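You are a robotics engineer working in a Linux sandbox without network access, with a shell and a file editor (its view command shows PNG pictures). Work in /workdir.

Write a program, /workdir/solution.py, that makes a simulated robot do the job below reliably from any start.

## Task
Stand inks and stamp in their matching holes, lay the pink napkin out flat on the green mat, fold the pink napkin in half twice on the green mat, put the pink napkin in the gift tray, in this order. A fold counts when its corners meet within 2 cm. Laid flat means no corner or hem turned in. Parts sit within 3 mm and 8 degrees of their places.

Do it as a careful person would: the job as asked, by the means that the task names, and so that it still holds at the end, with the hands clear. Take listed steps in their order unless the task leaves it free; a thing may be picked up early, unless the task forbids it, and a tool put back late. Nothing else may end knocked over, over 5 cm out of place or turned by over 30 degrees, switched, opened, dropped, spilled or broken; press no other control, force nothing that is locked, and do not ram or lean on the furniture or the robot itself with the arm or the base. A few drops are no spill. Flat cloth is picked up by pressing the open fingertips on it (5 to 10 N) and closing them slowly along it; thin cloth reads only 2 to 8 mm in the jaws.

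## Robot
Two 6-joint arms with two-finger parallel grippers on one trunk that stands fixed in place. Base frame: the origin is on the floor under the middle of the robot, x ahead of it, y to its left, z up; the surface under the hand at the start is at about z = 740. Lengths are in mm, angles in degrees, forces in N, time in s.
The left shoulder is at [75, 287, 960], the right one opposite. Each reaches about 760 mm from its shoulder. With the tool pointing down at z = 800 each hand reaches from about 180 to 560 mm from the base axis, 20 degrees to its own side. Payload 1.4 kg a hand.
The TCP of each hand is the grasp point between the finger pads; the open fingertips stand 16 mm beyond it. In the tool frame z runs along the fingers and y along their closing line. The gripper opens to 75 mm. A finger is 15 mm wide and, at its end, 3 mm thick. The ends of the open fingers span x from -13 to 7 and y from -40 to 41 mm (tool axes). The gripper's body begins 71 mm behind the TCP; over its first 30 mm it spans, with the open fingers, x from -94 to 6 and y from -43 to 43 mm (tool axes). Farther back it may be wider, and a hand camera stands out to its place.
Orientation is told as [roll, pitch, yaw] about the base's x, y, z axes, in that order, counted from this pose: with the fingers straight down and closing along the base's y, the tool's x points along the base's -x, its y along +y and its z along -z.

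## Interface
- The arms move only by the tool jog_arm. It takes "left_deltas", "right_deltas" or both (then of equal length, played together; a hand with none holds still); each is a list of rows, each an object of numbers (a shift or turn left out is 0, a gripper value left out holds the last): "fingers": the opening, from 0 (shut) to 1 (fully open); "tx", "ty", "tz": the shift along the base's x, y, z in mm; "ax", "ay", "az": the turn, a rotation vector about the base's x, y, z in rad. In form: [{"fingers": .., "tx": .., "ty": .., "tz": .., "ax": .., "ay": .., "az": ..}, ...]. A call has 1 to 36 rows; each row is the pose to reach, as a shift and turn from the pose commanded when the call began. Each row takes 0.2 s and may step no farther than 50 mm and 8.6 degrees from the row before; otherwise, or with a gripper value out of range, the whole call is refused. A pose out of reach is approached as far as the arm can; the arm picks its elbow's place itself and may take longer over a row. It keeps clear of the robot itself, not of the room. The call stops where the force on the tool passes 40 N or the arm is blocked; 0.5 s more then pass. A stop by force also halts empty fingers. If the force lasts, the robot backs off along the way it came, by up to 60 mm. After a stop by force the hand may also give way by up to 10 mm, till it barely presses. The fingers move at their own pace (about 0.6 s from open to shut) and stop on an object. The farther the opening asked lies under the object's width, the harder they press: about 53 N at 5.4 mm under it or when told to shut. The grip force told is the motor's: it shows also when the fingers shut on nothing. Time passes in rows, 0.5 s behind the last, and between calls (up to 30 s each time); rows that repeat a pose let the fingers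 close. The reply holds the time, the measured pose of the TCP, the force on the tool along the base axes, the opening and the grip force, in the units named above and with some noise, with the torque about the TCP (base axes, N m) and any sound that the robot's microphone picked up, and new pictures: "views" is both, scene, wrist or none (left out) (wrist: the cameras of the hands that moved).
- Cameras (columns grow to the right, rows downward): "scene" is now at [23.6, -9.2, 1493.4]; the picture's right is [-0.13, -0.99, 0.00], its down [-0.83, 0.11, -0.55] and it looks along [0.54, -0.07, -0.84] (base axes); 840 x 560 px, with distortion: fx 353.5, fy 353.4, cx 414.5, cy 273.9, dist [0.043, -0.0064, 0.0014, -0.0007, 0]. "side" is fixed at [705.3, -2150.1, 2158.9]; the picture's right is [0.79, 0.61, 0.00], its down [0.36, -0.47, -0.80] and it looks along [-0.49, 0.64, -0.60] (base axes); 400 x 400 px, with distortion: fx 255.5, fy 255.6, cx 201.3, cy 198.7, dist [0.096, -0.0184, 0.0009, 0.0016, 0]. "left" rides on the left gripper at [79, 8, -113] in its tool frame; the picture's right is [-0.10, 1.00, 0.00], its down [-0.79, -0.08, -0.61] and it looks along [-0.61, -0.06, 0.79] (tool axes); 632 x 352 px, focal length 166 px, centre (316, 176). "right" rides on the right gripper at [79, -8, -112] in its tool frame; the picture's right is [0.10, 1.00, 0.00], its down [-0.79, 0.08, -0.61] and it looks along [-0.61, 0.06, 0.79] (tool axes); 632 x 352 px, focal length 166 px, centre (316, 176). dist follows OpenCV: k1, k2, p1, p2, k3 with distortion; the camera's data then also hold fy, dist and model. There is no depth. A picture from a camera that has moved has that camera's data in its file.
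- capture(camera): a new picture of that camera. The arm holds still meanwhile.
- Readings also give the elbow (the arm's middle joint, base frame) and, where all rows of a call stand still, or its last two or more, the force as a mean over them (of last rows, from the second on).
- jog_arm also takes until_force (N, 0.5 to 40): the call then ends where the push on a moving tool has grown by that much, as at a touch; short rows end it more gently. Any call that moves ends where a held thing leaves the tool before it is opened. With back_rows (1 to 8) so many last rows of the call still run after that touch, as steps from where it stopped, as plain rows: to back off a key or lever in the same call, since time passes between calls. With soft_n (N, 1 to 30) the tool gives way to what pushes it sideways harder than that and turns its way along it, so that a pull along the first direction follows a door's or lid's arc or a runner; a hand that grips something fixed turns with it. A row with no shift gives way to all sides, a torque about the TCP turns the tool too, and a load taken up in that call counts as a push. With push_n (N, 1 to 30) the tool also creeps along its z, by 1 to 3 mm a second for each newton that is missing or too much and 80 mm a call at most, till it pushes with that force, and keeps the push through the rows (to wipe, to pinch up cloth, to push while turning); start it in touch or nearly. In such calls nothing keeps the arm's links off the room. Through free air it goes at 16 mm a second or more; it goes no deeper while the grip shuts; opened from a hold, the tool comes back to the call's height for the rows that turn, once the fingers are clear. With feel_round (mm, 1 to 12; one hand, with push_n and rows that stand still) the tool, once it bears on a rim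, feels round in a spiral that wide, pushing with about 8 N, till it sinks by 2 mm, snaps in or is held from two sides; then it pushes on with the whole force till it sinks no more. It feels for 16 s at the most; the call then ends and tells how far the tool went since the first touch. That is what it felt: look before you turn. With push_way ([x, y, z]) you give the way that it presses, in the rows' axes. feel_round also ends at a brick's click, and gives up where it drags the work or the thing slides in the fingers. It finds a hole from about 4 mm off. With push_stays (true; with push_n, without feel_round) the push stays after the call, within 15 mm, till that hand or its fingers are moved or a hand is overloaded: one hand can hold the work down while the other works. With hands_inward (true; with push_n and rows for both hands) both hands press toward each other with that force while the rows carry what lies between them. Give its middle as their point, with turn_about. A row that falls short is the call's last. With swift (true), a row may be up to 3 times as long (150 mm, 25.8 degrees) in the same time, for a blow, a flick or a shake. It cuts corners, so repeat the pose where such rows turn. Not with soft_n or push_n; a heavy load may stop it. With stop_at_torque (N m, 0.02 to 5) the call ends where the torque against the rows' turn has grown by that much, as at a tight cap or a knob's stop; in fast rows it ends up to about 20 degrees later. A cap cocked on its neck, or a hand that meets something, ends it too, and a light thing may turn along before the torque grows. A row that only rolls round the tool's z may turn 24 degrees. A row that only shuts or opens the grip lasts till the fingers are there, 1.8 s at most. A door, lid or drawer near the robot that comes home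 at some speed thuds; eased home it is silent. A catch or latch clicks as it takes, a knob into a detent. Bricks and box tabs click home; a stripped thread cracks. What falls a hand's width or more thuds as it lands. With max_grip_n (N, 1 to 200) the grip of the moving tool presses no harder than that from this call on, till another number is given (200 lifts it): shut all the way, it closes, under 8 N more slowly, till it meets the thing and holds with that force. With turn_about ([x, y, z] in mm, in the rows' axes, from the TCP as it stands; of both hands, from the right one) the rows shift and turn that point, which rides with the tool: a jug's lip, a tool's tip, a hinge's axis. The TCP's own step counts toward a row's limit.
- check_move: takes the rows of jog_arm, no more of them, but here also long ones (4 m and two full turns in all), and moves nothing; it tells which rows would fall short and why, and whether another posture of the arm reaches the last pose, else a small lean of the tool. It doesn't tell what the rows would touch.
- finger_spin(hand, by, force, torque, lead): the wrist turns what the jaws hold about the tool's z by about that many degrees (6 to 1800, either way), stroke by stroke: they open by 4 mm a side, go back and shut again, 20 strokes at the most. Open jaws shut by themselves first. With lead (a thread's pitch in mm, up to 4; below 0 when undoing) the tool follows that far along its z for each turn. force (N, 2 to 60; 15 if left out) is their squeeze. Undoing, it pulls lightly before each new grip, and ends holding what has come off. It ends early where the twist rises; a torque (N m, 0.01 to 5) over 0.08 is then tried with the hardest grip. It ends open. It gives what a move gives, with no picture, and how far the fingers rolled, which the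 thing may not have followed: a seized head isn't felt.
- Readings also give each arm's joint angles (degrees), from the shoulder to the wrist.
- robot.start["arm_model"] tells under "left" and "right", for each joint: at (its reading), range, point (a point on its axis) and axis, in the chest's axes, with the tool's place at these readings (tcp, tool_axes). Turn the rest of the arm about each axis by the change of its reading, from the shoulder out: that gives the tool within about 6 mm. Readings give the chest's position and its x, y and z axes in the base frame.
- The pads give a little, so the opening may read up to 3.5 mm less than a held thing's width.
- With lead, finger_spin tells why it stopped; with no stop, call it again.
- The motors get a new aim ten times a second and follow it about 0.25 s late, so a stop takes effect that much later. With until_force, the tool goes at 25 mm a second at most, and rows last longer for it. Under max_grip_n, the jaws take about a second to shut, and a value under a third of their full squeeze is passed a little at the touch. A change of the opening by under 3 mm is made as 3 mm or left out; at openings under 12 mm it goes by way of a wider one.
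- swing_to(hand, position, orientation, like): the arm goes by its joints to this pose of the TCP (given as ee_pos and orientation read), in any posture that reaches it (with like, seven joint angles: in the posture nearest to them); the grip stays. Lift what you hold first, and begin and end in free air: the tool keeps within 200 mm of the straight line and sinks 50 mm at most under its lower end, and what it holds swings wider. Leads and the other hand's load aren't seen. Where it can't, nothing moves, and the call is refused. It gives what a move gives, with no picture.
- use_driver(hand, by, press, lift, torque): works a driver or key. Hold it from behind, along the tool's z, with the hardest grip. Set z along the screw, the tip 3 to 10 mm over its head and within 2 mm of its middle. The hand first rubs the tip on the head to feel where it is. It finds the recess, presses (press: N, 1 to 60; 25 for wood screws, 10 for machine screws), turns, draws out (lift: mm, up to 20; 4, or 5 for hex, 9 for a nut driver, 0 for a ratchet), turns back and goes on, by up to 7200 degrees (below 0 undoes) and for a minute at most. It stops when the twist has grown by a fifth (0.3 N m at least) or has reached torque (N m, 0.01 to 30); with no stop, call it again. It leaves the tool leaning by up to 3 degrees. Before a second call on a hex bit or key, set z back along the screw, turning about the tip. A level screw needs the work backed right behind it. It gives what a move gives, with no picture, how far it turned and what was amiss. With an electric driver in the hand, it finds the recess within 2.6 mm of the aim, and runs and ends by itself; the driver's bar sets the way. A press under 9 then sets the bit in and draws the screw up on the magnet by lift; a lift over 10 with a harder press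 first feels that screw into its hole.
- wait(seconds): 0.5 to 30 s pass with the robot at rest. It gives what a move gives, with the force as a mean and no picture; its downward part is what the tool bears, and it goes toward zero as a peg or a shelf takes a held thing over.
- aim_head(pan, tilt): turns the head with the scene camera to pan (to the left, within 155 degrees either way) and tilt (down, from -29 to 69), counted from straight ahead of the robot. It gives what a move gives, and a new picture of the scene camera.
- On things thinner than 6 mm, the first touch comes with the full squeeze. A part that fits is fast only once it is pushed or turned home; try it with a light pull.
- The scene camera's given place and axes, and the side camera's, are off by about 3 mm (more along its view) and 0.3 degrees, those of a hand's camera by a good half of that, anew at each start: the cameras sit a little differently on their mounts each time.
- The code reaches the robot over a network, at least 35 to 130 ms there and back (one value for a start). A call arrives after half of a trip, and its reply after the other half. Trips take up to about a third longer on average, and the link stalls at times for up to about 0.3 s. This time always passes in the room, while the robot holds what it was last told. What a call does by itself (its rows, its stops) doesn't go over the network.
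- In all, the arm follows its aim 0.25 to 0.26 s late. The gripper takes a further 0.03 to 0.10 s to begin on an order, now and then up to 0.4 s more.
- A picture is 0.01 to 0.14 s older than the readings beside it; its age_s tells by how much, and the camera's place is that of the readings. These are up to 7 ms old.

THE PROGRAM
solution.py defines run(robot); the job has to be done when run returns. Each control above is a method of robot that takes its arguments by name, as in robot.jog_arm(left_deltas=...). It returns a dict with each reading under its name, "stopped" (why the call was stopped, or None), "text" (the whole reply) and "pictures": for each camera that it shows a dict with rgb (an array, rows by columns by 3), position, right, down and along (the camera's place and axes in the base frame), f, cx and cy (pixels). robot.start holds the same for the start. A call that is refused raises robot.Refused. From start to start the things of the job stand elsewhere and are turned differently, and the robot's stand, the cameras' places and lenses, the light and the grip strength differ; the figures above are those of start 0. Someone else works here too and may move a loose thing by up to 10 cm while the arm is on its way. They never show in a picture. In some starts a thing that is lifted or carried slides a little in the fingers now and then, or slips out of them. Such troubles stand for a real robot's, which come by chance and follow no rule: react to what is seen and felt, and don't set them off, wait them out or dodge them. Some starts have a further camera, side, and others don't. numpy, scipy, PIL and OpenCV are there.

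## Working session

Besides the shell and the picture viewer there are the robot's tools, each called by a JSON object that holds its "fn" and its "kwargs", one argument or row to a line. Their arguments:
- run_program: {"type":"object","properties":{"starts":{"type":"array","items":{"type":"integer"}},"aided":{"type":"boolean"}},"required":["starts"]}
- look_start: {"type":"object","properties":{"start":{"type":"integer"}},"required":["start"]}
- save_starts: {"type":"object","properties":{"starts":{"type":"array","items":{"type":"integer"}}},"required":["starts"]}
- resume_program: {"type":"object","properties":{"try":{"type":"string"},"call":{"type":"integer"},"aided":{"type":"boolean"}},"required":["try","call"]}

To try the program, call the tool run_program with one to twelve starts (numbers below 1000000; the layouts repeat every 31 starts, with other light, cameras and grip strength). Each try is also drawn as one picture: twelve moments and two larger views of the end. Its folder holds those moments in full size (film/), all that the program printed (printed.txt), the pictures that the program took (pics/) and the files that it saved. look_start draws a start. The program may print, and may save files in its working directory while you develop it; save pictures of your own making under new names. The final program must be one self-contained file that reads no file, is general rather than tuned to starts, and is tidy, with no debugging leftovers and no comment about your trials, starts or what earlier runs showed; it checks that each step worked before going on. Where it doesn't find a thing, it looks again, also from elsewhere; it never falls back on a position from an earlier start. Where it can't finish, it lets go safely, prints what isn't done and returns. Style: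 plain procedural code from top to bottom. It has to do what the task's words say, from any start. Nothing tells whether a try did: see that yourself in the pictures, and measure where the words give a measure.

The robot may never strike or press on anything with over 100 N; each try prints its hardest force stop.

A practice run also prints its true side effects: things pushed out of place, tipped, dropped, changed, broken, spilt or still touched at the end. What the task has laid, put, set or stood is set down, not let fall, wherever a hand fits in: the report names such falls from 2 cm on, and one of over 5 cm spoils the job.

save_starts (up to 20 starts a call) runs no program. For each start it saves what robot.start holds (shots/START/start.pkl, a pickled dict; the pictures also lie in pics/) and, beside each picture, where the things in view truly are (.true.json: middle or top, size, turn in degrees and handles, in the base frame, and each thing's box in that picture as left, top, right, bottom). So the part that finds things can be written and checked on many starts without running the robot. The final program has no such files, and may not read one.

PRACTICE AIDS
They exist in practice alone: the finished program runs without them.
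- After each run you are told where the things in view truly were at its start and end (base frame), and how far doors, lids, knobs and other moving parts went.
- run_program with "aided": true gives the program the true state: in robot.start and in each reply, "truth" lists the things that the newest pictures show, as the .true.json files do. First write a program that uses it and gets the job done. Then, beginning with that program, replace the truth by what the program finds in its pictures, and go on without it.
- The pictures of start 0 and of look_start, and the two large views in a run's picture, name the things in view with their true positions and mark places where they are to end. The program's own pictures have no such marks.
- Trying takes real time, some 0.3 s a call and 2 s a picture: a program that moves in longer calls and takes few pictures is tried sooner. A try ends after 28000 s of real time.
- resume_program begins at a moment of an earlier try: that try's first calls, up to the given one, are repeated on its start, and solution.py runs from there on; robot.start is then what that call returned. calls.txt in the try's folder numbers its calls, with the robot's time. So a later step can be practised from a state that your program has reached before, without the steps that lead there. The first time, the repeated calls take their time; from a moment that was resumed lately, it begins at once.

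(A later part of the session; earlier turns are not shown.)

```bash
cd /workdir; cat dev/p6_tray.py dev/p7_main.py dev/harness.py dev/explib.py dev/exp38.py dev/bv.sh dev/log.sh dev/build.py
```

```text
# ---------------------------------------------------------------- moving the tray, and putting the napkin in it

# Where the tray can be held: (u, v) on a wall and the wall's way in degrees.
WALL_GRIPS = ([(u, v, way) for u in (-103, 103) for v in (-45, -15, 20, 60, 105) for way in (-90, 90)]
              + [(u, 138, way) for u in (-60, 0, 60) for way in (0, 180)])
WALL_OPENING = 20.0
# The way of the fingertips in towing the packet in, as (distance from the middle of the tray's floor, height).
TOW = ((180, 50), (100, 52), (20, 36), (-50, 20), (-106, 16))


def with_tray(S, frame):
    """The scene as it would be with the tray in another frame."""
    scene = dict(S, tray=frame)
    scene['feet'] = {colour: hole_place(scene, colour) for colour in S['placed']}
    return scene


def on_wall(frame, hold, height):
    """The left hand's pose with its fingertips astride the tray's wall, at a height over the rim."""
    u, v, way, lean = hold
    return tips_at(from_frame(frame, [u, v], RIM_Z + height), tool(np.degrees(frame[2]) + way, lean))


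def way_between(start, goal, count):
    return np.linspace(start, np.r_[goal[:2], start[2] + wrap(goal[2] - start[2], 2 * np.pi)], count)


def wall_grip(S, goal, packet=None):
    """The best (cost, hold) for carrying the tray to a frame, with the fingers clear of a packet that lies in it."""
    points = hand_points(WALL_OPENING)
    points, best = points[points[:, 2] < -20], (np.inf, None)
    scenes = [with_tray(S, frame) for frame in way_between(S['tray'], goal, 3)]
    for u, v, way in WALL_GRIPS:
        bias = np.hypot(u, v + 30) / 6 - 17 + abs(v + 30) / 15
        if packet is not None:
            bias += 3 * max(22 - np.linalg.norm(packet - from_frame(S['tray'], [u, v], 0)[:2], axis=1).min(), 0)
        for lean in sorted(range(-15, 42, 4), key=lambda lean: abs(lean - 5)):
            cost = bias + abs(lean - 5) / 5
            for scene in scenes:
                if cost < best[0]:
                    cost += max(strain(scene, 'left', on_wall(scene['tray'], (u, v, way, lean), z), points) for z in (-16, 40))
            best = min(best, (cost, (u, v, way, lean)), key=lambda entry: entry[0])
    return best


def carry_tray(S, goal, packet=None):
    """Lifts the tray a little by its wall and sets it down in another frame."""
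    cost, hold = wall_grip(S, goal, packet)
    say('carry tray', S['tray'] * [1, 1, 57.3], goal * [1, 1, 57.3], cost, hold)  #DEV
    frames = way_between(S['tray'], goal, 6)
    if cost > 150 or not travel(S, 'left', on_wall(frames[0], hold, 15), hold=1, fingers={'left': WALL_OPENING}):
        return
    settle(S, ['left'], 2, 3)
    move(S, {'left': on_wall(frames[0], hold, -15)}, step=10, hold=1)
    settle(S, ['left'], 2.5, 2)
    if miss(S, 'left')[2] < 6:
        grip(S, {'left': [13, 7, 0, 0]}, rows=4)
        say('wall', width(S, 'left'), miss(S, 'left'))  #DEV
        if (0.9 < width(S, 'left') < 9 and move(S, {'left': on_wall(frames[0], hold, 3)}, step=6, hold=1)
                and move(S, {'left': [on_wall(frame, hold, 3) for frame in frames[1:]]}, step=12, turn=3, hold=2)):
            settle(S, ['left'], 3, 2)
        p, R = S['aim']['left']
        move(S, {'left': (at(p, on_wall(goal, hold, -17)[0][2]), R)}, step=6, hold=2)
    let_go(S, 'left', WALL_OPENING)


def move_tray(S, goal, within=12.0, loaded=False):
    """Brings the tray to a frame and checks that it got there.  loaded: the folded napkin lies in it."""
    for count in range(5):
        pic = look_for_tray(S)
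        off = S['tray'] - goal
        say('tray off', off[:2], wrap(np.degrees(off[2])))  #DEV
        if np.linalg.norm(off[:2]) < within and abs(wrap(np.degrees(off[2]))) < within / 2:
            return True
        if count < 4:
            packet = napkin_outline(pic, S['mat'], FLOOR_Z + 10) if loaded else None
            steps = [frame for frame in way_between(S['tray'], goal, 4)[:0:-1] if wall_grip(S, frame, packet)[0] < 90]
            carry_tray(S, steps[0] if steps else goal, packet)
    return False


def tray_faults(S, frames):
    """By how many mm the tray, in each of these frames, would come too near the wall, the trunk or the table's edge."""
    rim = in_frames(frames, oblong(-TRAY_HALF[0], *TRAY_HALF))
    return np.maximum([rim[..., 1].max(1) - S['mat'][1] - WALL_FROM_MAT + 25, TRUNK_X + 25 - rim[..., 0].min(1),
                       S['mat'][0] - 165 - frames[:, 0]], 0).sum(0)


def make_room(S):
    """Moves the tray to the left where it, or what stands in it, is in the way of the work on the mat."""
    def lack(frames):
        rim = in_frames(frames, oblong(-TRAY_HALF[0], *TRAY_HALF))[..., 1].min(1)
        holes = in_frames(frames, list(HOLES.values()))[..., 1].min(1)
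        return np.maximum(max(S['mat'][1] + 160, 90) - rim, 210 - holes)

    if lack(S['tray'][None])[0] > 0:
        changes = grid([-40, 0, 40], np.arange(10, 330, 10), np.radians(np.arange(-90, 91, 10)))
        frames = S['tray'] + changes
        costs = 2 * np.maximum(lack(frames) + 25, 0) + 5 * tray_faults(S, frames) + np.abs(changes) @ [0.1, 0.1, 12]
        move_tray(S, min(frames[np.argsort(costs)[:12]], key=lambda frame: wall_grip(S, frame)[0] // 20), 20)


def closed_corner(line):
    """The frame at the packet's near left corner, where all its layers join; its x runs along the diagonal."""
    corners = four_corners(line)
    middle = corners.mean(0)
    corner = corners[((corners - middle) @ toward(115)).argmax()]
    frame = np.r_[corner, np.radians(heading(middle - corner))]
    return np.r_[from_frame(frame, [to_frame(frame, line)[:, 0].min(), 0], 0)[:2], frame[2]]


def towing(S, frame, ahead, height):
    """The pose of the left hand with its fingertips on a frame's x axis, and closing along it."""
    point, yaw = from_frame(frame, [ahead, 0], MAT_Z + height), wrap(np.degrees(frame[2]) + 110, 180) - 20
    return max((tips_at(point, tool(yaw, lean)) for lean in range(4, 42, 2)), key=lambda pose: min(margin(S, 'left', *pose), 8))


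def nip(S, corner, inside):
    """Grips the packet's corner: one finger rests on it, and the other one comes up to that from outside."""
    openings = np.linspace(inside + 10, 0, 7)
    above = [towing(S, corner, inside - openings[0] / 2, height) for height in (50, 15)]
    if not (travel(S, 'left', above[0], hold=1, fingers={'left': openings[0]}) and move(S, {'left': above[1]}, step=15, hold=1)):
        return False
    settle(S, ['left'], 2, 3)
    a = nap()  #DEV
    poses = [pressing(S, 'left', towing(S, corner, inside - opening / 2, 2), 2.5) for opening in openings]
    move(S, {'left': poses[0]}, step=8, hold=2)
    if not move(S, {'left': poses[1:]}, hold=2, fingers={'left': openings[1:]}):
        grip(S, {'left': 0})
    say('nip', inside, corner * [1, 1, 57.3], width(S, 'left'), to_frame(corner, tips(S, 'left')), gaps().max(), (to_frame(corner, nap()) - to_frame(corner, a)).T.round().tolist())  #DEV
    return move(S, {'left': towing(S, corner, inside - 8, 12)}, step=8, hold=1) and holds_cloth(S, 'left')


def lane(tray, slant):
    """The frame in the middle of the tray's floor whose x runs to one (slant 1) or the other (-1) of its free corners."""
    return np.r_[from_frame(tray, FLOOR_MIDDLE, 0)[:2], tray[2] + np.radians(90 + 45 * slant)]


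def dock(S, corner):
    """The frame for the tray that has a free corner just before the packet's corner, and the slant of the lane from there."""
    options = []
    for swerve, slant in grid(np.arange(-40, 21, 4), [-1, 1]):
        way = corner[2] + np.radians(swerve)
        turn = way - np.radians(90 + 45 * slant)
        frame = np.r_[from_frame(np.r_[from_frame(np.r_[corner[:2], way], [-190, 0], 0)[:2], turn], -FLOOR_MIDDLE, 0)[:2], turn]
        cost = abs(swerve) / 2 + abs(wrap(np.degrees(turn - S['tray'][2]))) / 15 + tray_faults(S, frame[None])[0] / 2
        cost += strain(with_tray(S, frame), 'left', towing(S, lane(frame, slant), *TOW[-1]), hand_points(20))
        options.append((cost, frame, slant, swerve))
    say('dock', [(round(c), (f * [1, 1, 57.3]).round().tolist(), int(w), int(v)) for c, f, w, v in sorted(options, key=lambda o: o[0])[:3]])  #DEV
    options = sorted(options, key=lambda option: option[0])[:5]
    return min(options, key=lambda option: option[0] + min(wall_grip(S, option[1])[0], 60))[1:3]


def put_in_tray(S, line):
    """Brings the tray up to the packet, and tows that by its closed corner over the wall.  True if it lies neatly inside."""
    for inside in (19, 23, 27, 27):
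        look_for_tray(S)
        frame, slant = dock(S, closed_corner(line))
        if not move_tray(S, frame, 14):
            raise Trouble('the tray cannot be brought up to the napkin')
        line = look_at_napkin(S, z=CLOTH_Z + 4)
        checkpoint(S, 'staged%d' % DEV['calls'])  #DEV
        S['last'] = lane(S['tray'], slant)  #DEV
        if misfit(line, 158, 156) > 22:
            return False
        if nip(S, closed_corner(line), inside):
            move(S, {'left': [towing(S, lane(S['tray'], slant), *stage) for stage in TOW]}, step=10, turn=4, hold=2)
        release(S, ['left'], 20, 12)
        S['tag'] = 'tray'  #DEV
        line = look_at_napkin(S, z=CLOTH_Z + 4)
        judged(S, line)  #DEV
        if off_tray(S, line).min() < 1:
            return lies_in_tray(S, line)
    return False


def lies_in_tray(S, line):
    say('in tray', within_floor(S, line).min().round(), misfit(line, 160, 156))  #DEV
    return within_floor(S, line).min() > -12 and misfit(line, 160, 156) < 30


def take_out(S):
    """Lifts a napkin that has come to lie badly off the tray, and lays it on the mat."""
    for _ in range(4):
        look_for_tray(S)
        line = look_at_napkin(S)
        if off_tray(S, line).min() > 0:
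            return
        cost, *bite = bite_near(S, 'left', line, line.mean(0) + S['dice'].normal(0, 15, 2))
        frame = best_frame(S, frames_round(S, np.arange(0, 360, 30)), oblong(0, 300, 80), [('left', (0, 0), 500), ('left', (330, 0), 520)])
        if cost < np.inf and pinch(S, {'left': bite}):
            lay(S, frame, 330, {'left': (0, None, 0)})
        release(S)


# ---------------------------------------------------------------- the job

def pack_napkin(S, undone):
    """Folds the napkin and puts it in the tray, and carries the tray back to where it stood."""
    for _ in range(3):
        make_room(S)
        line = fold_twice(S)
        checkpoint(S, 'twice%d' % DEV['calls'])  #DEV
        undone[:] = STEPS[3:]
        if put_in_tray(S, line):
            checkpoint(S, 'in')  #DEV
            break
        undone[:] = STEPS[1:]
        take_out(S)
    else:
        raise Trouble('the napkin does not come to lie neatly in the tray')
    undone[:] = STEPS[4:]
    if not move_tray(S, S['tray home'], 16, loaded=True):
        raise Trouble('the tray cannot be carried back')
    S['tag'] = 'home'  #DEV
    line = look_at_napkin(S, z=CLOTH_Z + 4)
    judged(S, line)  #DEV
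    undone[:] = [] if lies_in_tray(S, line) else STEPS[3:4]


STEPS = ['standing the inks and the stamp in their holes', 'laying the napkin flat', 'folding it twice',
         'putting it in the tray', 'leaving the tray in its place']


def run(robot):
    robot = Wrap(robot)  #DEV
    S = begin(robot)
    undone = list(STEPS)
    try:
        get_ready(S)
        checkpoint(S, 'ready')  #DEV
        stand_parts(S)
        checkpoint(S, 'parts')  #DEV
        undone.pop(0)
        pack_napkin(S, undone)
    except (Trouble, robot.Refused) as trouble:
        print('Trouble:', trouble)
        release(S, [side for side in SIDES if 'mat' in S and holds_cloth(S, side)])
    except Exception: print(traceback.format_exc())  #DEV
    withdraw(S)
    print('Not done: ' + '; '.join(undone) if undone else 'Done.')
    print(' \n' * 1100)  #DEV

# ---- development harness
import pickle, base64, zlib, time
np.set_printoptions(precision=1, suppress=True, linewidth=200)
DEV = {'calls': 0, 'truth': {}, 'n': 0, 'T0': time.time()}
class Wrap:
    def __init__(self, robot):
        self.r = robot; self.start = robot.start; self.Refused = robot.Refused; self.note(robot.start)
    def note(self, rep):
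        for t in rep.get('truth', []) or []:
            DEV['truth'][t['name'] + ('_top' if 'top' in t else '')] = t
        if 't' in rep: DEV['t'] = rep['t']
    def __getattr__(self, name):
        def call(**k):
            if time.time() - DEV['T0'] > DEV.get('limit', 2700): DEV['limit'] = 1e9; raise TimeoutError('dev limit')
            DEV['calls'] += 1
            rep = getattr(self.r, name)(**k); self.note(rep)
            odd = [l for l in rep['text'].split('\n') if not l.startswith(('t:', 'left_', 'right_', 'chest', 'head pan', 'left joints allow', 'right joints allow', 'taken', 'hardest', 'stops so far', 'stopped'))]
            if odd: print('NOTE', DEV['calls'], odd)
            return rep
        return call
def nap():
    t = DEV['truth'].get('pink napkin'); return np.array(t['own_corners']) if t else np.zeros((4, 3))
def say(*a):
    print('[%d %.0fs r%.0f]' % (DEV['calls'], DEV.get('t', 0), time.time() - DEV['T0']), *a)
def naplog(tag):
    t = DEV['truth'].get('pink napkin')
    if t: say(tag, 'open', t['lies_open'], 'top', t['top_z'], np.array(t['own_corners']).astype(int).tolist(), {k: v for k, v in t.items() if k not in ('name', 'centre', 'corners', 'top_z', 'own_corners', 'lies_open', 'box')} or '')
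def keep(S, pic, tag=''):
    DEV['n'] += 1
    pickle.dump((pic, dict(DEV['truth']), {s: hand(S, s) for s in SIDES}, {s: width(S, s) for s in SIDES}, S.get('mat')), open('p%03d_%s_%s.pkl' % (DEV['calls'], pic.get('side', 'head'), tag), 'wb'))
    return pic
def checkpoint(S, tag):
    d = {k: v for k, v in S.items() if k not in ('robot', 'reply')}
    pickle.dump((d, DEV['calls'], DEV['truth']), open('ck_%s.pkl' % tag, 'wb')); say('checkpoint', tag)
def restore(robot):
    d, DEV['calls'], DEV['truth'] = pickle.loads(zlib.decompress(base64.b64decode(RESUME)))
    robot = Wrap(robot)
    S = dict(d, robot=robot, reply=robot.start)
    if 't' not in robot.start:
        S['reply'] = robot.wait(seconds=0.5)
    return S
RESUME = None
def leads(S): return {s: np.degrees(S['command'][s] - joints_read(S, s)).round(1).tolist() for s in SIDES}
NAMES = dict(blue='blue ink bottle', red='red ink bottle', yellow='yellow ink bottle', green='green ink bottle', brown='snowflake stamp')
def truth_error(S, colour, foot):
    T = DEV['truth']
    if NAMES[colour] not in T: return None
    return foot[:2] - T[NAMES[colour]]['centre'][:2] - S['mat'][:2] + T['green mat_top']['top'][:2], T[NAMES[colour]]['tilt']
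def truth_hole(colour):
    T = DEV['truth']
    if NAMES[colour] not in T: return None
    t, b = T['gift tray'], T[NAMES[colour]]
    return b['centre'][:2] - from_frame(np.r_[t['centre'][:2], np.radians(t['yaw'])], HOLES[colour], 0)[:2], b['foot_top_z'][0], b['tilt']
def corners(S): return nap()[:,:2]+S['mat'][:2]-DEV['truth'].get('green mat_top',{'top':S['mat']})['top'][:2]

import traceback
def flat_errors(S):
    C=nap()[:,:2];return np.array([np.linalg.norm(C[k]-C[k-1]) for k in range(4)]+[np.linalg.norm(C[0]-C[2]),np.linalg.norm(C[1]-C[3])]).astype(int)
def gaps():
    C=nap();return np.array([np.linalg.norm(C[a]-C[b]) for a,b in ((0,1),(2,3),(1,2),(3,0),(0,2),(1,3))]).astype(int)
def shown(S,tag):
    S['tag']=tag;line=look_at_napkin(S);C=four_corners(line)
    say('RESULT',tag,gaps(),np.linalg.norm(C-np.roll(C,1,0),axis=1).astype(int),np.array(cv2.minAreaRect(np.float32(line))[1]).astype(int),int(area(line)**.5),S.get('F'));return line
def judged(S,line):
    C=four_corners(line);fr=S.get('last',np.zeros(3))
    say('JUDGE',S['tag'],gaps(),'rect',np.array(sorted(cv2.minAreaRect(np.float32(line))[1])).astype(int),'area',int(area(line)**.5),'sides',np.linalg.norm(C-np.roll(C,1,0),axis=1).astype(int),to_frame(fr,corners(S)).T.round().astype(int).tolist(),(nap()[:,2]-742).astype(int))
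def run(robot):
    S=restore(robot)
    try:
        line=look_at_napkin(S);r=lambda a:np.round(a).astype(int).tolist()
        for off,force,inset,opening,mode in VARIANT:
            C=corners(S);fr=np.r_[C.mean(0),np.radians(heading(C[0]+C[1]-C[2]-C[3])-90)]
            spot=from_frame(fr,[-inset,off],0)[:2];yaw=np.degrees(fr[2])
            b={'right':(spot,yaw,stance(S,'right',spot,yaw,opening)[1])}
            come_down(S,b,opening);press(S,b,force);f=S['reply']['right_force'][2];before=to_frame(fr,nap());t0=to_frame(fr,tips(S,'right'))
            if mode=='drag':
                for way in (-1,0):
                    b2={'right':(from_frame(fr,[-inset,off+22*way],0)[:2],)+b['right'][1:]}
                    move(S,{'right':pressing(S,'right',over(b2,0)['right'],force)},step=6,hold=2)
                    say('DRAG',force,f,r(to_frame(fr,tips(S,'right'))-t0),r((to_frame(fr,nap())-before).T))
            else:
                n=int(opening/mode);steps=np.linspace(opening,0,n+1)[1:];ok=grip(S,{'right':np.where(steps<4,0,steps)},rows=n)
                d=(to_frame(fr,nap())-before)[:,1];w=width(S,'right');t1=to_frame(fr,tips(S,'right'));keep(S,hand_picture(S,'right'),'g');press(S,b,force)
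                grip(S,{'right':np.linspace(0,opening,n+1)[1:]},rows=n)
                say('PINCH',off,force,inset,opening,mode,'f',f,ok,'w',w,'at',r(t0),r(t1),'top',r(d[3]-d[0]),'bottom',r(d[2]-d[1]),'d',r(d))
            move(S,over(b,40),step=14,hold=1);say('   after',r((to_frame(fr,nap())-before).T),gaps()[:2])
        shown(S,'after')
    except Exception: print(traceback.format_exc())
    print(' \n'*1100)
# bv.sh exp ck variant
python3 /workdir/dev/build.py $1 $2 && echo "VARIANT=$3" >> /workdir/solution.py
# log.sh N : printed lines of the newest run (or run N)
d=$(ls -d /workdir/runs/${1:-}*_start* | tail -1); echo $d; grep -v '^ *$' $d/printed.txt | sed 's/array//g; s/, dtype=float32//g; s/  */ /g' | cut -c1-${2:-200}
import sys,base64,zlib,pickle,glob
# build.py exp.py [checkpoint.pkl]
s=''.join(open(f).read() for f in sorted(glob.glob('/workdir/dev/p[0-9]_*.py')))
if sys.argv[1]=='final':
    s=''.join(l for l in s.splitlines(True) if '#DEV' not in l)
else:
    s+=open('/workdir/dev/harness.py').read()+open('/workdir/dev/explib.py').read()
    if len(sys.argv)>2:
        b=open(sys.argv[2],'rb').read()
        s+='RESUME = %r\n'%base64.b64encode(zlib.compress(b)).decode()
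        print('resume at call',pickle.loads(b)[1])
    if sys.argv[1]!='dev': s+=open('/workdir/dev/'+sys.argv[1]).read()
compile(s,'solution.py','exec')
open('/workdir/solution.py','w').write(s)
```

```bash
cd /workdir; sh dev/log.sh 057 260; ls runs/057_start2 runs/057_start2/pics | head -60
```

```text
/workdir/runs/057_start2
[420 673s r2] after open 0.5 top 751.0 [[497, 80, 743], [496, 81, 743], [492, -228, 744], [489, -228, 750]] 
[426 684s r15] DRAG 6 11.0 [1, -9] [[3, 3, 0, 0], [-6, -5, 0, -1]]
[427 686s r19] DRAG 6 11.0 [0, -8] [[3, 3, 0, 0], [-6, -5, 0, -1]]
[428 688s r22] after [[3, 3, 0, 0], [-6, -5, 0, -1]] [2 6]
[438 715s r102] PINCH 0 7 20 70 5 f 11.9 True w 4.2 at [-19, -1] [-19, -1] top 71 bottom 59 d [-39, -31, 28, 32]
[439 717s r107] after [[10, 5, 12, 11], [-15, -6, 15, 18]] [12 7]
[448 739s r159] PINCH 0 14 20 70 5 f 19.0 True w 4.6 at [-20, -1] [-19, -1] top 58 bottom 55 d [-39, -34, 21, 19]
[449 741s r164] after [[11, 12, 9, 8], [-18, -18, 18, 18]] [12 7]
[459 761s r222] PINCH 0 7 20 52 5 f 12.5 True w 4.0 at [-20, -3] [-20, -2] top 9 bottom 17 d [-10, -17, 0, -1]
[460 763s r229] after [[5, 9, 0, 0], [-7, -15, -1, -2]] [3 7]
[470 785s r284] PINCH 0 14 20 52 5 f 19.4 True w 4.6 at [-24, -2] [-24, -1] top 16 bottom 15 d [-11, -11, 4, 5]
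[471 787s r289] after [[7, 7, -1, -1], [-9, -10, -6, -6]] [2 7]
stopped: stopped in row 5 (right hand): the held thing left the tool; the commanded pose is now the measured one
[481 807s r339] PINCH 0 22 20 70 5 f 27.6 False w 43.3 at [-19, -2] [-17, -1] top 15 bottom 15 d [-2, -1, 14, 13]
[482 810s r345] after [[12, 7, 18, 6], [-21, -8, 15, 11]] [15 16]
[489 819s r364] DRAG 14 20.3 [2, -2] [[0, 0, 0, 0], [0, 0, 0, 0]]
[490 821s r369] DRAG 14 20.3 [1, -1] [[0, 0, 0, 0], [0, 0, 0, 0]]
[491 823s r374] after [[0, 0, 0, -1], [1, 1, 1, 2]] [15 17]
[493 827s r378] after open 0.43 top 774.0 [[543, 5, 743], [537, 19, 743], [531, -189, 744], [514, -188, 747]] 
[493 827s r378] RESULT after [ 15 17 208 195 194 208] [165 241 158 293] [305 184] 204 {'taut': 4, 'opening': 36, 'drag': 35, 'inset': 4, 'turn': 0}
runs/057_start2:
calls.txt
film
film.png
p420_head_after.pkl
p436_right_g.pkl
p446_right_g.pkl
p457_right_g.pkl
p468_right_g.pkl
p479_right_g.pkl
p493_head_after.pkl
pics
printed.txt
solution.py

runs/057_start2/pics:
472_scene.json
472_scene.png
473_scene.json
473_scene.png
489_right.json
489_right.png
500_right.json
500_right.png
512_right.json
512_right.png
523_right.json
523_right.png
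535_right.json
535_right.png
549_scene.json
549_scene.png
```

View /workdir/runs/057_start2/film.png

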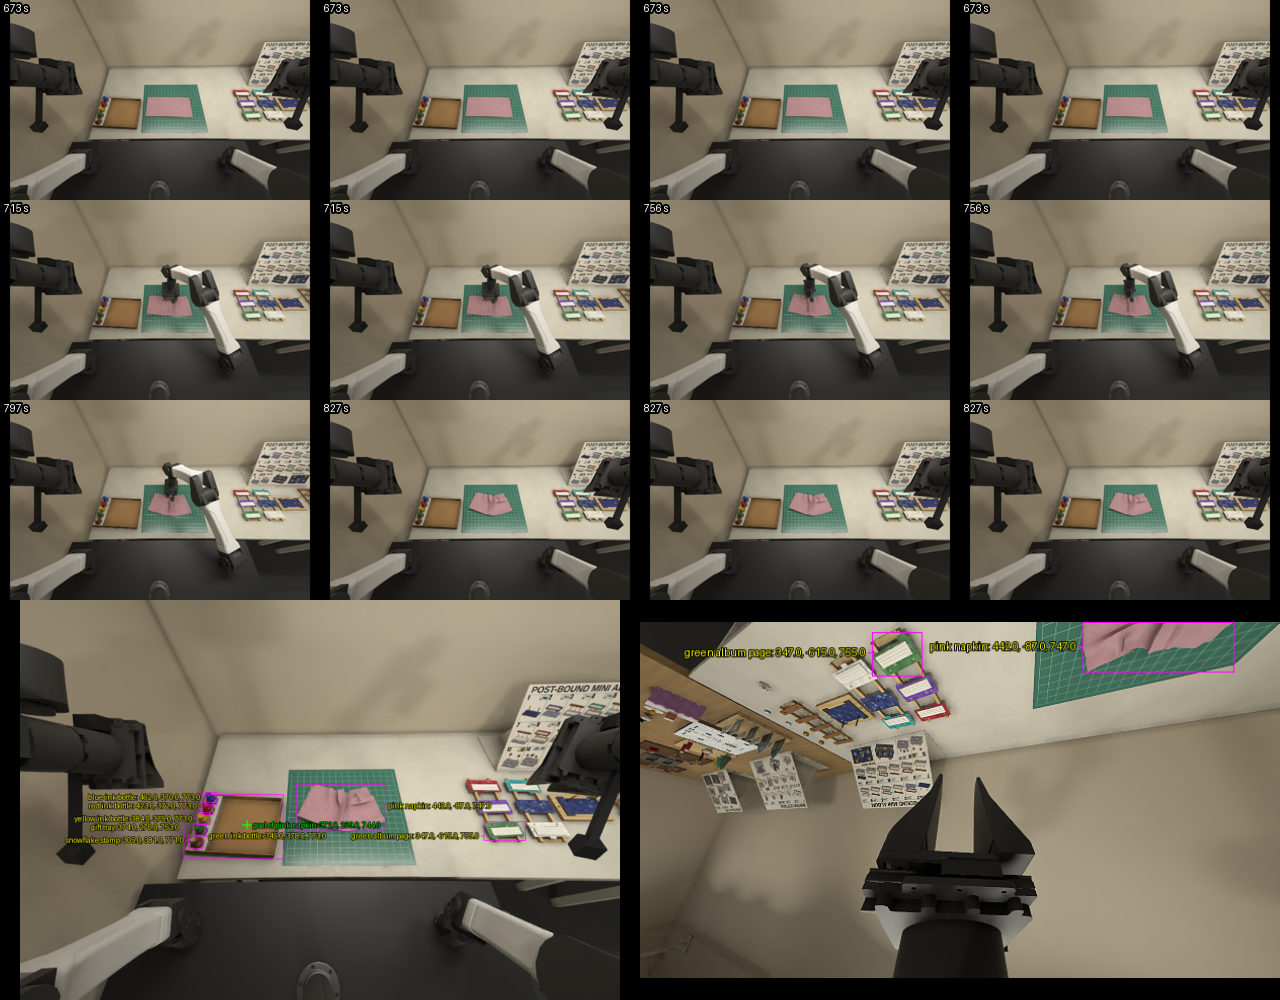

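```bash
cd /workdir; cat dev/p3_parts.py; cat dev/pk.py dev/tv.py
```

```text
# ---------------------------------------------------------------- keeping clear of things

WALL_FROM_MAT = 545.0
TRUNK_X = 165.0
TRUNK_Z = 842.0
CAMERA = np.array([79.0, 0.0, -112.0])


def hand_points(opening):
    """Points on the fingers, the gripper's body and the camera, in the tool's axes."""
    points = [(7 - share * (20 + 0.8 * (TIP - z)), way * (opening / 2 + outer * thick), z)
              for z, thick in ((16, 3), (6, 7), (-4, 11), (-14, 15), (-26, 21), (-40, 30), (-55, 38))
              for share in (0, 0.33, 0.67, 1) for way in (-1, 1) for outer in (0, 1)]
    return np.vstack([points, grid([-94, -70, -45, -20, 6], [-43, -20, 0, 20, 43], [-71]),
                      grid([62, 85, 108], [-26, 0, 26], [-95, -140])])


def off_tray(S, points):
    """How far points are from the tray, seen from above."""
    return np.linalg.norm(np.maximum(np.abs(to_frame(S['tray'], points)) - TRAY_HALF, 0), axis=-1)


def within_floor(S, points):
    """How far points are inside the walls round the tray's free floor, seen from above."""
    return (FLOOR_HALF - np.abs(to_frame(S['tray'], points) - FLOOR_MIDDLE)).min(-1)


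def room(S, side, pose, points, spared=None):
    """How far these points of the hand, and the arm, keep from the table, wall, trunk, tray and standing things."""
    p, R = pose
    body, points = points[:, 2] < -60, points @ R.T + p
    pan, shoulder, elbow, wrist = joints_for(S, side, p, R)[:4]
    link = rot([0, 0, pan]) @ rot([0, shoulder + elbow + wrist, 0])
    motors = p + R @ [-44, 0, -166] + np.array([[105, 0, 0], [0, 0, 74], [0, 0, -50]]) @ link.T
    gaps = [points[body, 2].min() - MAT_Z,
            S['mat'][1] + WALL_FROM_MAT - max(points[:, 1].max(), motors[:, 1].max() + 45),
            np.maximum(points[:, 0] - TRUNK_X, points[:, 2] - TRUNK_Z).min(),
            (np.linalg.norm(points[:, :2] - arm_base(side), axis=1) - np.interp(points[:, 2], (920, 960), (62, 90))).min(),
            np.max([off_tray(S, points), within_floor(S, points), points[:, 2] - RIM_Z + 6], 0).min()]
    posts = [(*foot[:2], 13, foot[2] + 40) for colour, foot in S['feet'].items() if colour != spared]
    posts += [(*foot[:2], 11.5, foot[2] + 58) for colour, foot in S['feet'].items() if colour != spared]
    for x, y, radius, top in posts + S['heap']:
        gaps.append(np.maximum(np.hypot(points[:, 0] - x, points[:, 1] - y) - radius, points[:, 2] - top).min())
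    return min(gaps)


def strain(S, side, pose, points):
    """The cost of a pose that is near the joints' limits or near other things."""
    spare = margin(S, side, *pose)
    if spare < 2:
        return np.inf
    gap = room(S, side, pose, points)
    return 0.6 * max(10 - spare, 0) + max(9 - gap, 0) + 20 * max(2 - gap, 0)


def best_grasp(S, side, colour, foot, leans, grips, picking):
    """The cheapest (cost, yaw, lean, grip) for holding a part that stands at foot.  For picking it has to be in sight."""
    bearing = heading(foot[:2] - arm_base(side))
    best = (np.inf, None, None, None)
    for height, size in grips:
        points = hand_points(size + (20 if picking else 8))
        for turn, lean in grid(np.arange(-90, 91, 10), leans):
            cost = abs(turn) / 12 + abs(lean - 12) / 5 + (height - 28) / 2 + 4 * S['setbacks'][colour] * S['dice'].random()
            if cost < best[0]:
                R = tool(bearing + turn, lean)
                low, high = tips_at(foot + UP * height, R), tips_at(foot + UP * (height + 70), R)
                spare = min(margin(S, side, *low), margin(S, side, *high))
                if spare > 3:
                    gap = min(room(S, side, low, points, colour), room(S, side, high, points, colour))
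                    cost += 0.6 * max(14 - spare, 0) + 0.8 * max(10 - gap, 0) + 5 * max(3 - gap, 0)
                    for p in (low[0], high[0])[:2 * picking]:
                        sight = np.linspace(CAMERA, R.T @ (foot - p), 20)[:-2]
                        cost += 1.5 * np.clip(8 - room(S, side, (p, R), sight, colour), 0, 12)
                    best = min(best, (cost, bearing + turn, lean, (height, size)), key=lambda entry: entry[0])
    return best


def round_the_base(side, start, goal):
    """Poses from start to goal on a way that keeps off the arm's own base."""
    way = []
    for share in np.linspace(0, 1, 2 + int(np.linalg.norm(goal[0] - start[0]) / 80))[1:]:
        p, R = between(start, goal, share)
        outward = p[:2] - arm_base(side)
        least = min(300, np.linalg.norm(start[0][:2] - arm_base(side)) + 500 * share,
                    np.linalg.norm(goal[0][:2] - arm_base(side)) + 500 * (1 - share))
        way.append((at(arm_base(side) + unit(outward) * max(np.linalg.norm(outward), least), p[2]), R))
    return way


def travel(S, side, goal, clear=870.0, **options):
    """Takes an empty hand up, across and down to a pose, its fingertips at least this high on the way."""
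    start = S['aim'][side]
    first, last = [(at(p, max(p[2], clear - TIP * R[2, 2])), R) for p, R in (start, goal)]
    way = [first] if start[0][2] < first[0][2] - 5 else []
    if first[0][2] > last[0][2] + 120:
        first = at(0.3 * start[0] + 0.7 * goal[0], last[0][2] + 70), between(start, goal, 0.7)[1]
        way.append(first)
    return move(S, {side: way + round_the_base(side, first, last) + [goal]}, step=42, **options)


def withdraw(S, sides=tuple(SIDES)):
    """Lifts the hands straight up and parks them."""
    paths = {}
    for side in sides:
        p, R = S['aim'][side]
        if np.linalg.norm(p - parked(side)[0]) > 10:
            paths[side] = [(at(p, max(p[2], 880)), R), parked(side)]
    if paths and not move(S, paths, step=44, hold=1):
        park(S, sides)


# ---------------------------------------------------------------- standing the inks and the stamp in their holes

def hole_place(S, colour):
    return from_frame(S['tray'], HOLES[colour], FLOOR_Z)


def look_for_tray(S):
    """Finds the tray, turning the head if need be, and gives the picture."""
    withdraw(S)
    for pan in (None, 20, -20, 0):
        if pan is not None:
            S['robot'].aim_head(pan=pan, tilt=56)
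        pic = head_picture(S)
        tray = find_tray(pic, S['mat'][:2] + [-200, 40], S['mat'][:2] + [250, 500])
        if tray is not None:
            S['tray'] = tray
            S['feet'] = {colour: hole_place(S, colour) for colour in S['placed']}
            return pic
    raise Trouble('the gift tray is not in view')


def note_parts(S, pic):
    """Notes where the picture shows those parts standing whose places are not known."""
    middle = S['mat'][:2]
    for colour in PARTS:
        if colour not in S['feet']:
            found = [foot for score, foot in standing_parts(pic, colour, middle + [-240, -620], middle + [330, 300])
                     if score > 0.15 and off_tray(S, foot) > 10
                     and sum(np.linalg.norm(foot - wrong) < 15 for wrong in S['not found at'][colour]) < 3]
            if found:
                S['feet'][colour] = found[0]


def survey(S):
    """Looks for the tray, the parts and the napkin's heap with the head camera."""
    before = S.get('tray')
    pic = look_for_tray(S)
    keep(S, pic, 'survey')  #DEV
    if before is None or np.linalg.norm(S['tray'][:2] - before[:2]) > 35:
        S['tray home'] = S['tray']
    near, believed = grid(np.arange(-3, 4), np.arange(-3, 4), [0]), S['placed']
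    S['placed'] = [colour for colour, shape in PARTS.items()
                   if part_scores(pic, likeness(pic, colour), shape, hole_place(S, colour) + near, np.tile(UP, (len(near), 1))).max()
                   > (0.22 if colour in believed else 0.36)]
    S['feet'] = {colour: hole_place(S, colour) for colour in S['placed']}
    note_parts(S, pic)
    cells = from_frame(S['mat'], grid(np.arange(-220, 380, 30), np.arange(-560, 300, 30)), TABLE_Z + 15)
    pink = sample(cv2.blur(likeness(pic, 'pink'), (7, 7)), project(pic, cells)) > 0.6
    S['heap'] = [(x, y, 22, 795) for x, y, _ in cells[pink]]


def search(S):
    """Looks over the table with the hands' cameras till a part that is not in its hole shows."""
    for side, ahead, aside in (('right', -60, -330), ('right', 60, -300), ('right', 0, -80), ('left', 0, 120), ('left', 0, 330)):
        spot = at(np.maximum(S['mat'][:2] + [ahead, aside], [350, -520]), 900)
        found = reaching(S, side, spot, None, 0)
        if found and travel(S, side, tips_at(spot, tool(*found)), hold=2):
            note_parts(S, hand_picture(S, side))
        withdraw(S)
        if len(S['feet']) > len(S['placed']):
            return


def sight_part(S, side, colour, foot, reach):
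    """Where the hand's camera sees the part standing, near a place, or None."""
    pic = hand_picture(S, side)
    keep(S, pic, colour)  #DEV
    found = standing_parts(pic, colour, foot - reach, foot + reach, foot[2])
    say('sight', colour, [(round(float(a), 2), b - foot) for a, b in found[:2]])  #DEV
    if not found or found[0][0] < 0.25:
        return None
    return fit_part(pic, PARTS[colour], found[0][1], UP, np.eye(6)[:2])[0]


def take_part(S, side, colour, yaw, lean, hold):
    """Grips a standing part.  Gives its foot and axis in the tool's axes, or None if it is not in the hand."""
    foot, R, (height, size) = S['feet'][colour], tool(yaw, lean), hold
    if not travel(S, side, tips_at(foot + UP * 85, R), hold=1, fingers={side: size + 20}):
        return None
    seen = sight_part(S, side, colour, foot, 40)
    if seen is None or np.linalg.norm(seen - foot) > 20:
        S['not found at'][colour].append(foot)
        return None
    move(S, {side: tips_at(seen + UP * 66, R)}, step=20, hold=1)
    settle(S, [side], 3, 2)
    if not move(S, {side: tips_at(seen + UP * height, R)}, step=15, hold=1):
        return None
    settle(S, [side], 2, 3)
    seen = sight_part(S, side, colour, seen, 20)
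    if seen is None:
        return None
    move(S, {side: tips_at(seen + UP * height, R)}, hold=1)
    settle(S, [side], 1.5, 3)
    grip(S, {side: [size + 10, size + 3, 0, 0, 0]}, rows=5)
    say('gripped', width(S, side), miss(S, side))  #DEV
    if not size - 7 < width(S, side) < size + 7:
        grip(S, {side: size + 20})
        return None
    pic = hand_picture(S, side)
    keep(S, pic, 'held')  #DEV
    exact = place_by_mat(pic, S['mat'], False) if off_rim(S['mat'], seen) < 0 else None
    p, R = hand(S, side)
    if exact:
        back = camera_axes(pic) @ camera_axes(exact).T
        p, R = exact['position'] + back.T @ (p - pic['position']), back.T @ R
    seen = at(p + TIP * R[:, 2], MAT_Z if exact else foot[2])
    seen = fit_part(exact or pic, PARTS[colour], seen, UP, np.eye(6)[:2])[0]
    say('held', exact is not None, 'err', truth_error(S, colour, seen), R.T @ (seen - p - TIP * R[:, 2]))  #DEV
    return {'foot': R.T @ (seen - p), 'axis': R.T @ UP, 'width': width(S, side), 'lean': lean, 'from': (seen, yaw)}


def holding(held, foot, yaw):
    """The hand's pose that has the held part upright with its foot at a point."""
    R = tool(yaw, held['lean'])
    R = rot(np.cross(R @ held['axis'], UP)) @ R
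    return foot - R @ held['foot'], R


def still_held(S, side, held):
    return width(S, side) > held['width'] - 8


def carry_part(S, side, colour, held, foot, yaw):
    """Carries the held part to a point, as low as the things on the way allow.  False if it did not get there."""
    start, goal = S['aim'][side], holding(held, foot, yaw)
    ring = np.c_[circle((0, 0), PARTS[colour]['radius'], 8), np.zeros(8)]
    points = np.vstack([hand_points(held['width']), held['foot'] + ring @ start[1]])
    low = (start[0] + start[1] @ held['foot'])[2]
    for z in (758, 785, 820):
        way = [(start[0] + UP * (max(z, foot[2], low) - low), start[1])]
        way += round_the_base(side, way[0], (goal[0] + UP * max(z - foot[2], 0), goal[1]))
        poses = [between(a, b, share) for a, b in zip(way, way[1:]) for share in np.linspace(0.1, 1, 10)]
        if all(room(S, side, pose, points, colour) > 12 for pose in poses[:-1]):
            break
    say('carry at', z)  #DEV
    return (move(S, {side: way[0]}, step=18) and move(S, {side: way[1:] + [goal]}, step=28, hold=1)
            and still_held(S, side, held))


def let_go(S, side, opening):
    """Opens the fingers a little and lifts them off what they held."""
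    grip(S, {side: opening}, rows=4)
    p, R = hand(S, side)
    S['aim'][side] = p, R
    move(S, {side: (p + UP * 50, R)}, step=14)


def set_down(S, side, colour, held, foot, yaw):
    """Stands the held part at a point or, if the way there is barred, where it was taken from."""
    for foot, yaw in ((foot, yaw), held['from'], held['from']):
        if not still_held(S, side, held) or carry_part(S, side, colour, held, foot + UP * 12, yaw):
            break
    if still_held(S, side, held):
        p, R = S['aim'][side]
        move(S, {side: (p - UP * ((p + R @ held['foot'] - foot)[2] + 5), R)}, step=6, hold=2)
        say('set down', miss(S, side))  #DEV
    let_go(S, side, held['width'] + 22)


def hand_over(S, colour, lean, hold):
    """Stands the part on a free spot of the mat where the left hand can take it with this lean."""
    spots = from_frame(S['mat'], grid(np.arange(-150, 100, 25), np.arange(-175, 176, 25)), MAT_Z)
    others = [foot[:2] for foot in S['feet'].values()] + [post[:2] for post in S['heap']]
    free = np.minimum(off_tray(S, spots), np.linalg.norm(spots[:, None, :2] - others, axis=2).min(1))
    far = np.max([np.linalg.norm(spots[:, :2] - arm_base(side), axis=1) for side in SIDES], 0)
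    options = []
    for spot in spots[np.argsort(np.maximum(far, 420) + 4 * np.maximum(90 - free, 0) + np.maximum(310 - spots[:, 0], 0))[:6]]:
        options.append((best_grasp(S, 'left', colour, spot, [lean], [hold], True)[0] + 0.5 * len(options), spot))
    spot = min(options, key=lambda option: option[0])[1]
    options = [(*best_grasp(S, side, colour, S['feet'][colour], np.arange(-18, 62, 6), PARTS[colour]['grips'], True), side)
               for side in SIDES]
    cost, yaw, lean, hold, side = min(options, key=lambda option: option[0])
    say('hand over', side, colour, spot, cost, yaw, lean, hold)  #DEV
    held = cost < np.inf and take_part(S, side, colour, yaw, lean, hold)
    if held:
        yaw = best_grasp(S, side, colour, spot, [lean], [hold], False)[1]
        set_down(S, side, colour, held, spot, heading(spot[:2] - arm_base(side)) if yaw is None else yaw)
    return bool(held)


def sight_hole(S, colour):
    """The hole's mouth as the left hand's camera sees it, or None."""
    pic = hand_picture(S, 'left')
    keep(S, pic, 'hole')  #DEV
    seen = place_by_tray(pic, S['tray'], S['placed'])
    if seen is None:
        return None
    mouth = from_frame(S['tray'], HOLES[colour], STRIP_Z)
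    return pic['position'] + camera_axes(pic) @ camera_axes(seen).T @ (mouth - seen['position'])


def insert_part(S, colour, held, yaw):
    """Dips the tilted part's near edge into the hole, draws it against the wall, rights it and pushes it home."""
    radius = PARTS[colour]['radius']
    ahead, left = at(toward(yaw), 0), at(toward(yaw + 90), 0)

    def tilted(mouth, off, z, tilt):
        p, R = holding(held, mouth, yaw)
        edge, turn = mouth - radius * ahead, rot(-np.radians(tilt) * left)
        return edge + turn @ (p - edge) + off * ahead + z * UP, turn @ R

    def foot():
        p, R = hand(S, 'left')
        return p + R @ held['foot']

    for _ in range(3):
        mouth = sight_hole(S, colour)
        if mouth is None:
            return False
        move(S, {'left': tilted(mouth, 5, 8, 12)}, step=10, turn=4, hold=1)
        settle(S, ['left'], 2, 2)
        mouth = sight_hole(S, colour)
        if mouth is None:
            return False
        move(S, {'left': tilted(mouth, 5, 4, 12)}, hold=1)
        settle(S, ['left'], 1.5, 3)
        fr = np.r_[mouth[:2], np.radians(yaw)]  #DEV
        say('above', to_frame(fr, foot()), (foot() - mouth)[2].round(1), 'true', truth_hole(colour))  #DEV
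        for row in ((3, -3, 12), (-4, -9, 12), (-4, -14, 8), (-3, -19, 4), (-2, -23, 1), (-1, -27, 0)):
            move(S, {'left': tilted(mouth, *row)}, step=4, turn=0.8, hold=1)
            say(row, to_frame(fr, foot()), (foot() - mouth)[2].round(1), S['reply']['left_force'])  #DEV
        if foot()[2] < mouth[2] - 13:
            let_go(S, 'left', held['width'] + 10)
            return True
        move(S, {'left': holding(held, mouth + UP * 15, yaw)}, step=8, hold=1)
    return False


def stand_part(S, colour):
    """Takes a part one step on: over to the left hand, or into its hole.  False after a setback."""
    hole, foot = hole_place(S, colour), S['feet'][colour]
    cost, yaw, lean, hold = best_grasp(S, 'left', colour, hole, np.arange(-6, 58, 4), PARTS[colour]['grips'], False)
    say('==', colour, hole, cost, yaw, lean, hold, foot)  #DEV
    if cost == np.inf:
        return False
    cost, pick_yaw = best_grasp(S, 'left', colour, foot, [lean], [hold], True)[:2]
    if cost > 30 + 4 * S['setbacks'][colour] or off_rim(S['mat'], foot) > -20:
        return hand_over(S, colour, lean, hold)
    held = take_part(S, 'left', colour, pick_yaw, lean, hold)
    if held is None:
        return False
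    if carry_part(S, 'left', colour, held, at(hole, STRIP_Z + 20), yaw) and insert_part(S, colour, held, yaw):
        S['placed'].append(colour)
        return True
    set_down(S, 'left', colour, held, *held['from'])
    return False


def stand_parts(S):
    """Stands each part in its hole, the hole farthest from the left arm first."""
    S.update({'placed': [], 'setbacks': dict.fromkeys(PARTS, 0), 'not found at': {colour: [] for colour in PARTS}})
    for _ in range(45):
        survey(S)
        if len(S['placed']) == len(PARTS):
            S['heap'] = []
            return
        if len(S['feet']) == len(S['placed']):
            search(S)
        todo = [colour for colour in S['feet'] if colour not in S['placed'] and S['setbacks'][colour] < 8]
        if not todo:
            break
        colour = max(todo, key=lambda name: np.linalg.norm(hole_place(S, name)[:2] - arm_base('left')) - 200 * (S['setbacks'][name] // 3))
        if not stand_part(S, colour):
            S['setbacks'][colour] += 1
            say('SETBACK', colour)  #DEV
    raise Trouble('not in their holes: ' + ', '.join(colour for colour in PARTS if colour not in S['placed']))
# pk.py out cols scale crop files...   montage of kept pictures
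import sys,pickle,cv2,numpy as np
out,cols,sc=sys.argv[1],int(sys.argv[2]),float(sys.argv[3])
crop=None if sys.argv[4]=='-' else list(map(int,sys.argv[4].split(',')))
ims=[]
for f in sys.argv[5:]:
    pic=pickle.load(open(f,'rb'))[0];im=pic['rgb'][:,:,::-1]
    if 'side' in pic:
        if crop: im=im[crop[1]:crop[3],crop[0]:crop[2]]
        s=sc
    else:
        im=im[90:430,200:660];s=sc*((crop[3]-crop[1]) if crop else 352)/340
    im=cv2.resize(im,None,fx=s,fy=s,interpolation=cv2.INTER_CUBIC if s>1 else cv2.INTER_AREA)
    cv2.putText(im,f.split('/')[-1][:-4],(4,14),0,0.5,(0,255,255),1);ims.append(im)
H=max(i.shape[0] for i in ims);W=max(i.shape[1] for i in ims)
M=np.zeros(((len(ims)+cols-1)//cols*H,cols*W,3),np.uint8)
for k,i in enumerate(ims): M[k//cols*H:k//cols*H+i.shape[0],k%cols*W:k%cols*W+i.shape[1]]=i
cv2.imwrite(out,M)
# tv.py out cols size scale files...
exec(open('/workdir/dev/lib.py').read())
r=[topview(f,int(sys.argv[3]),float(sys.argv[4])) for f in sys.argv[5:]]
montage(sys.argv[1],[a[0] for a in r],int(sys.argv[2]),[a[2] for a in r])
```

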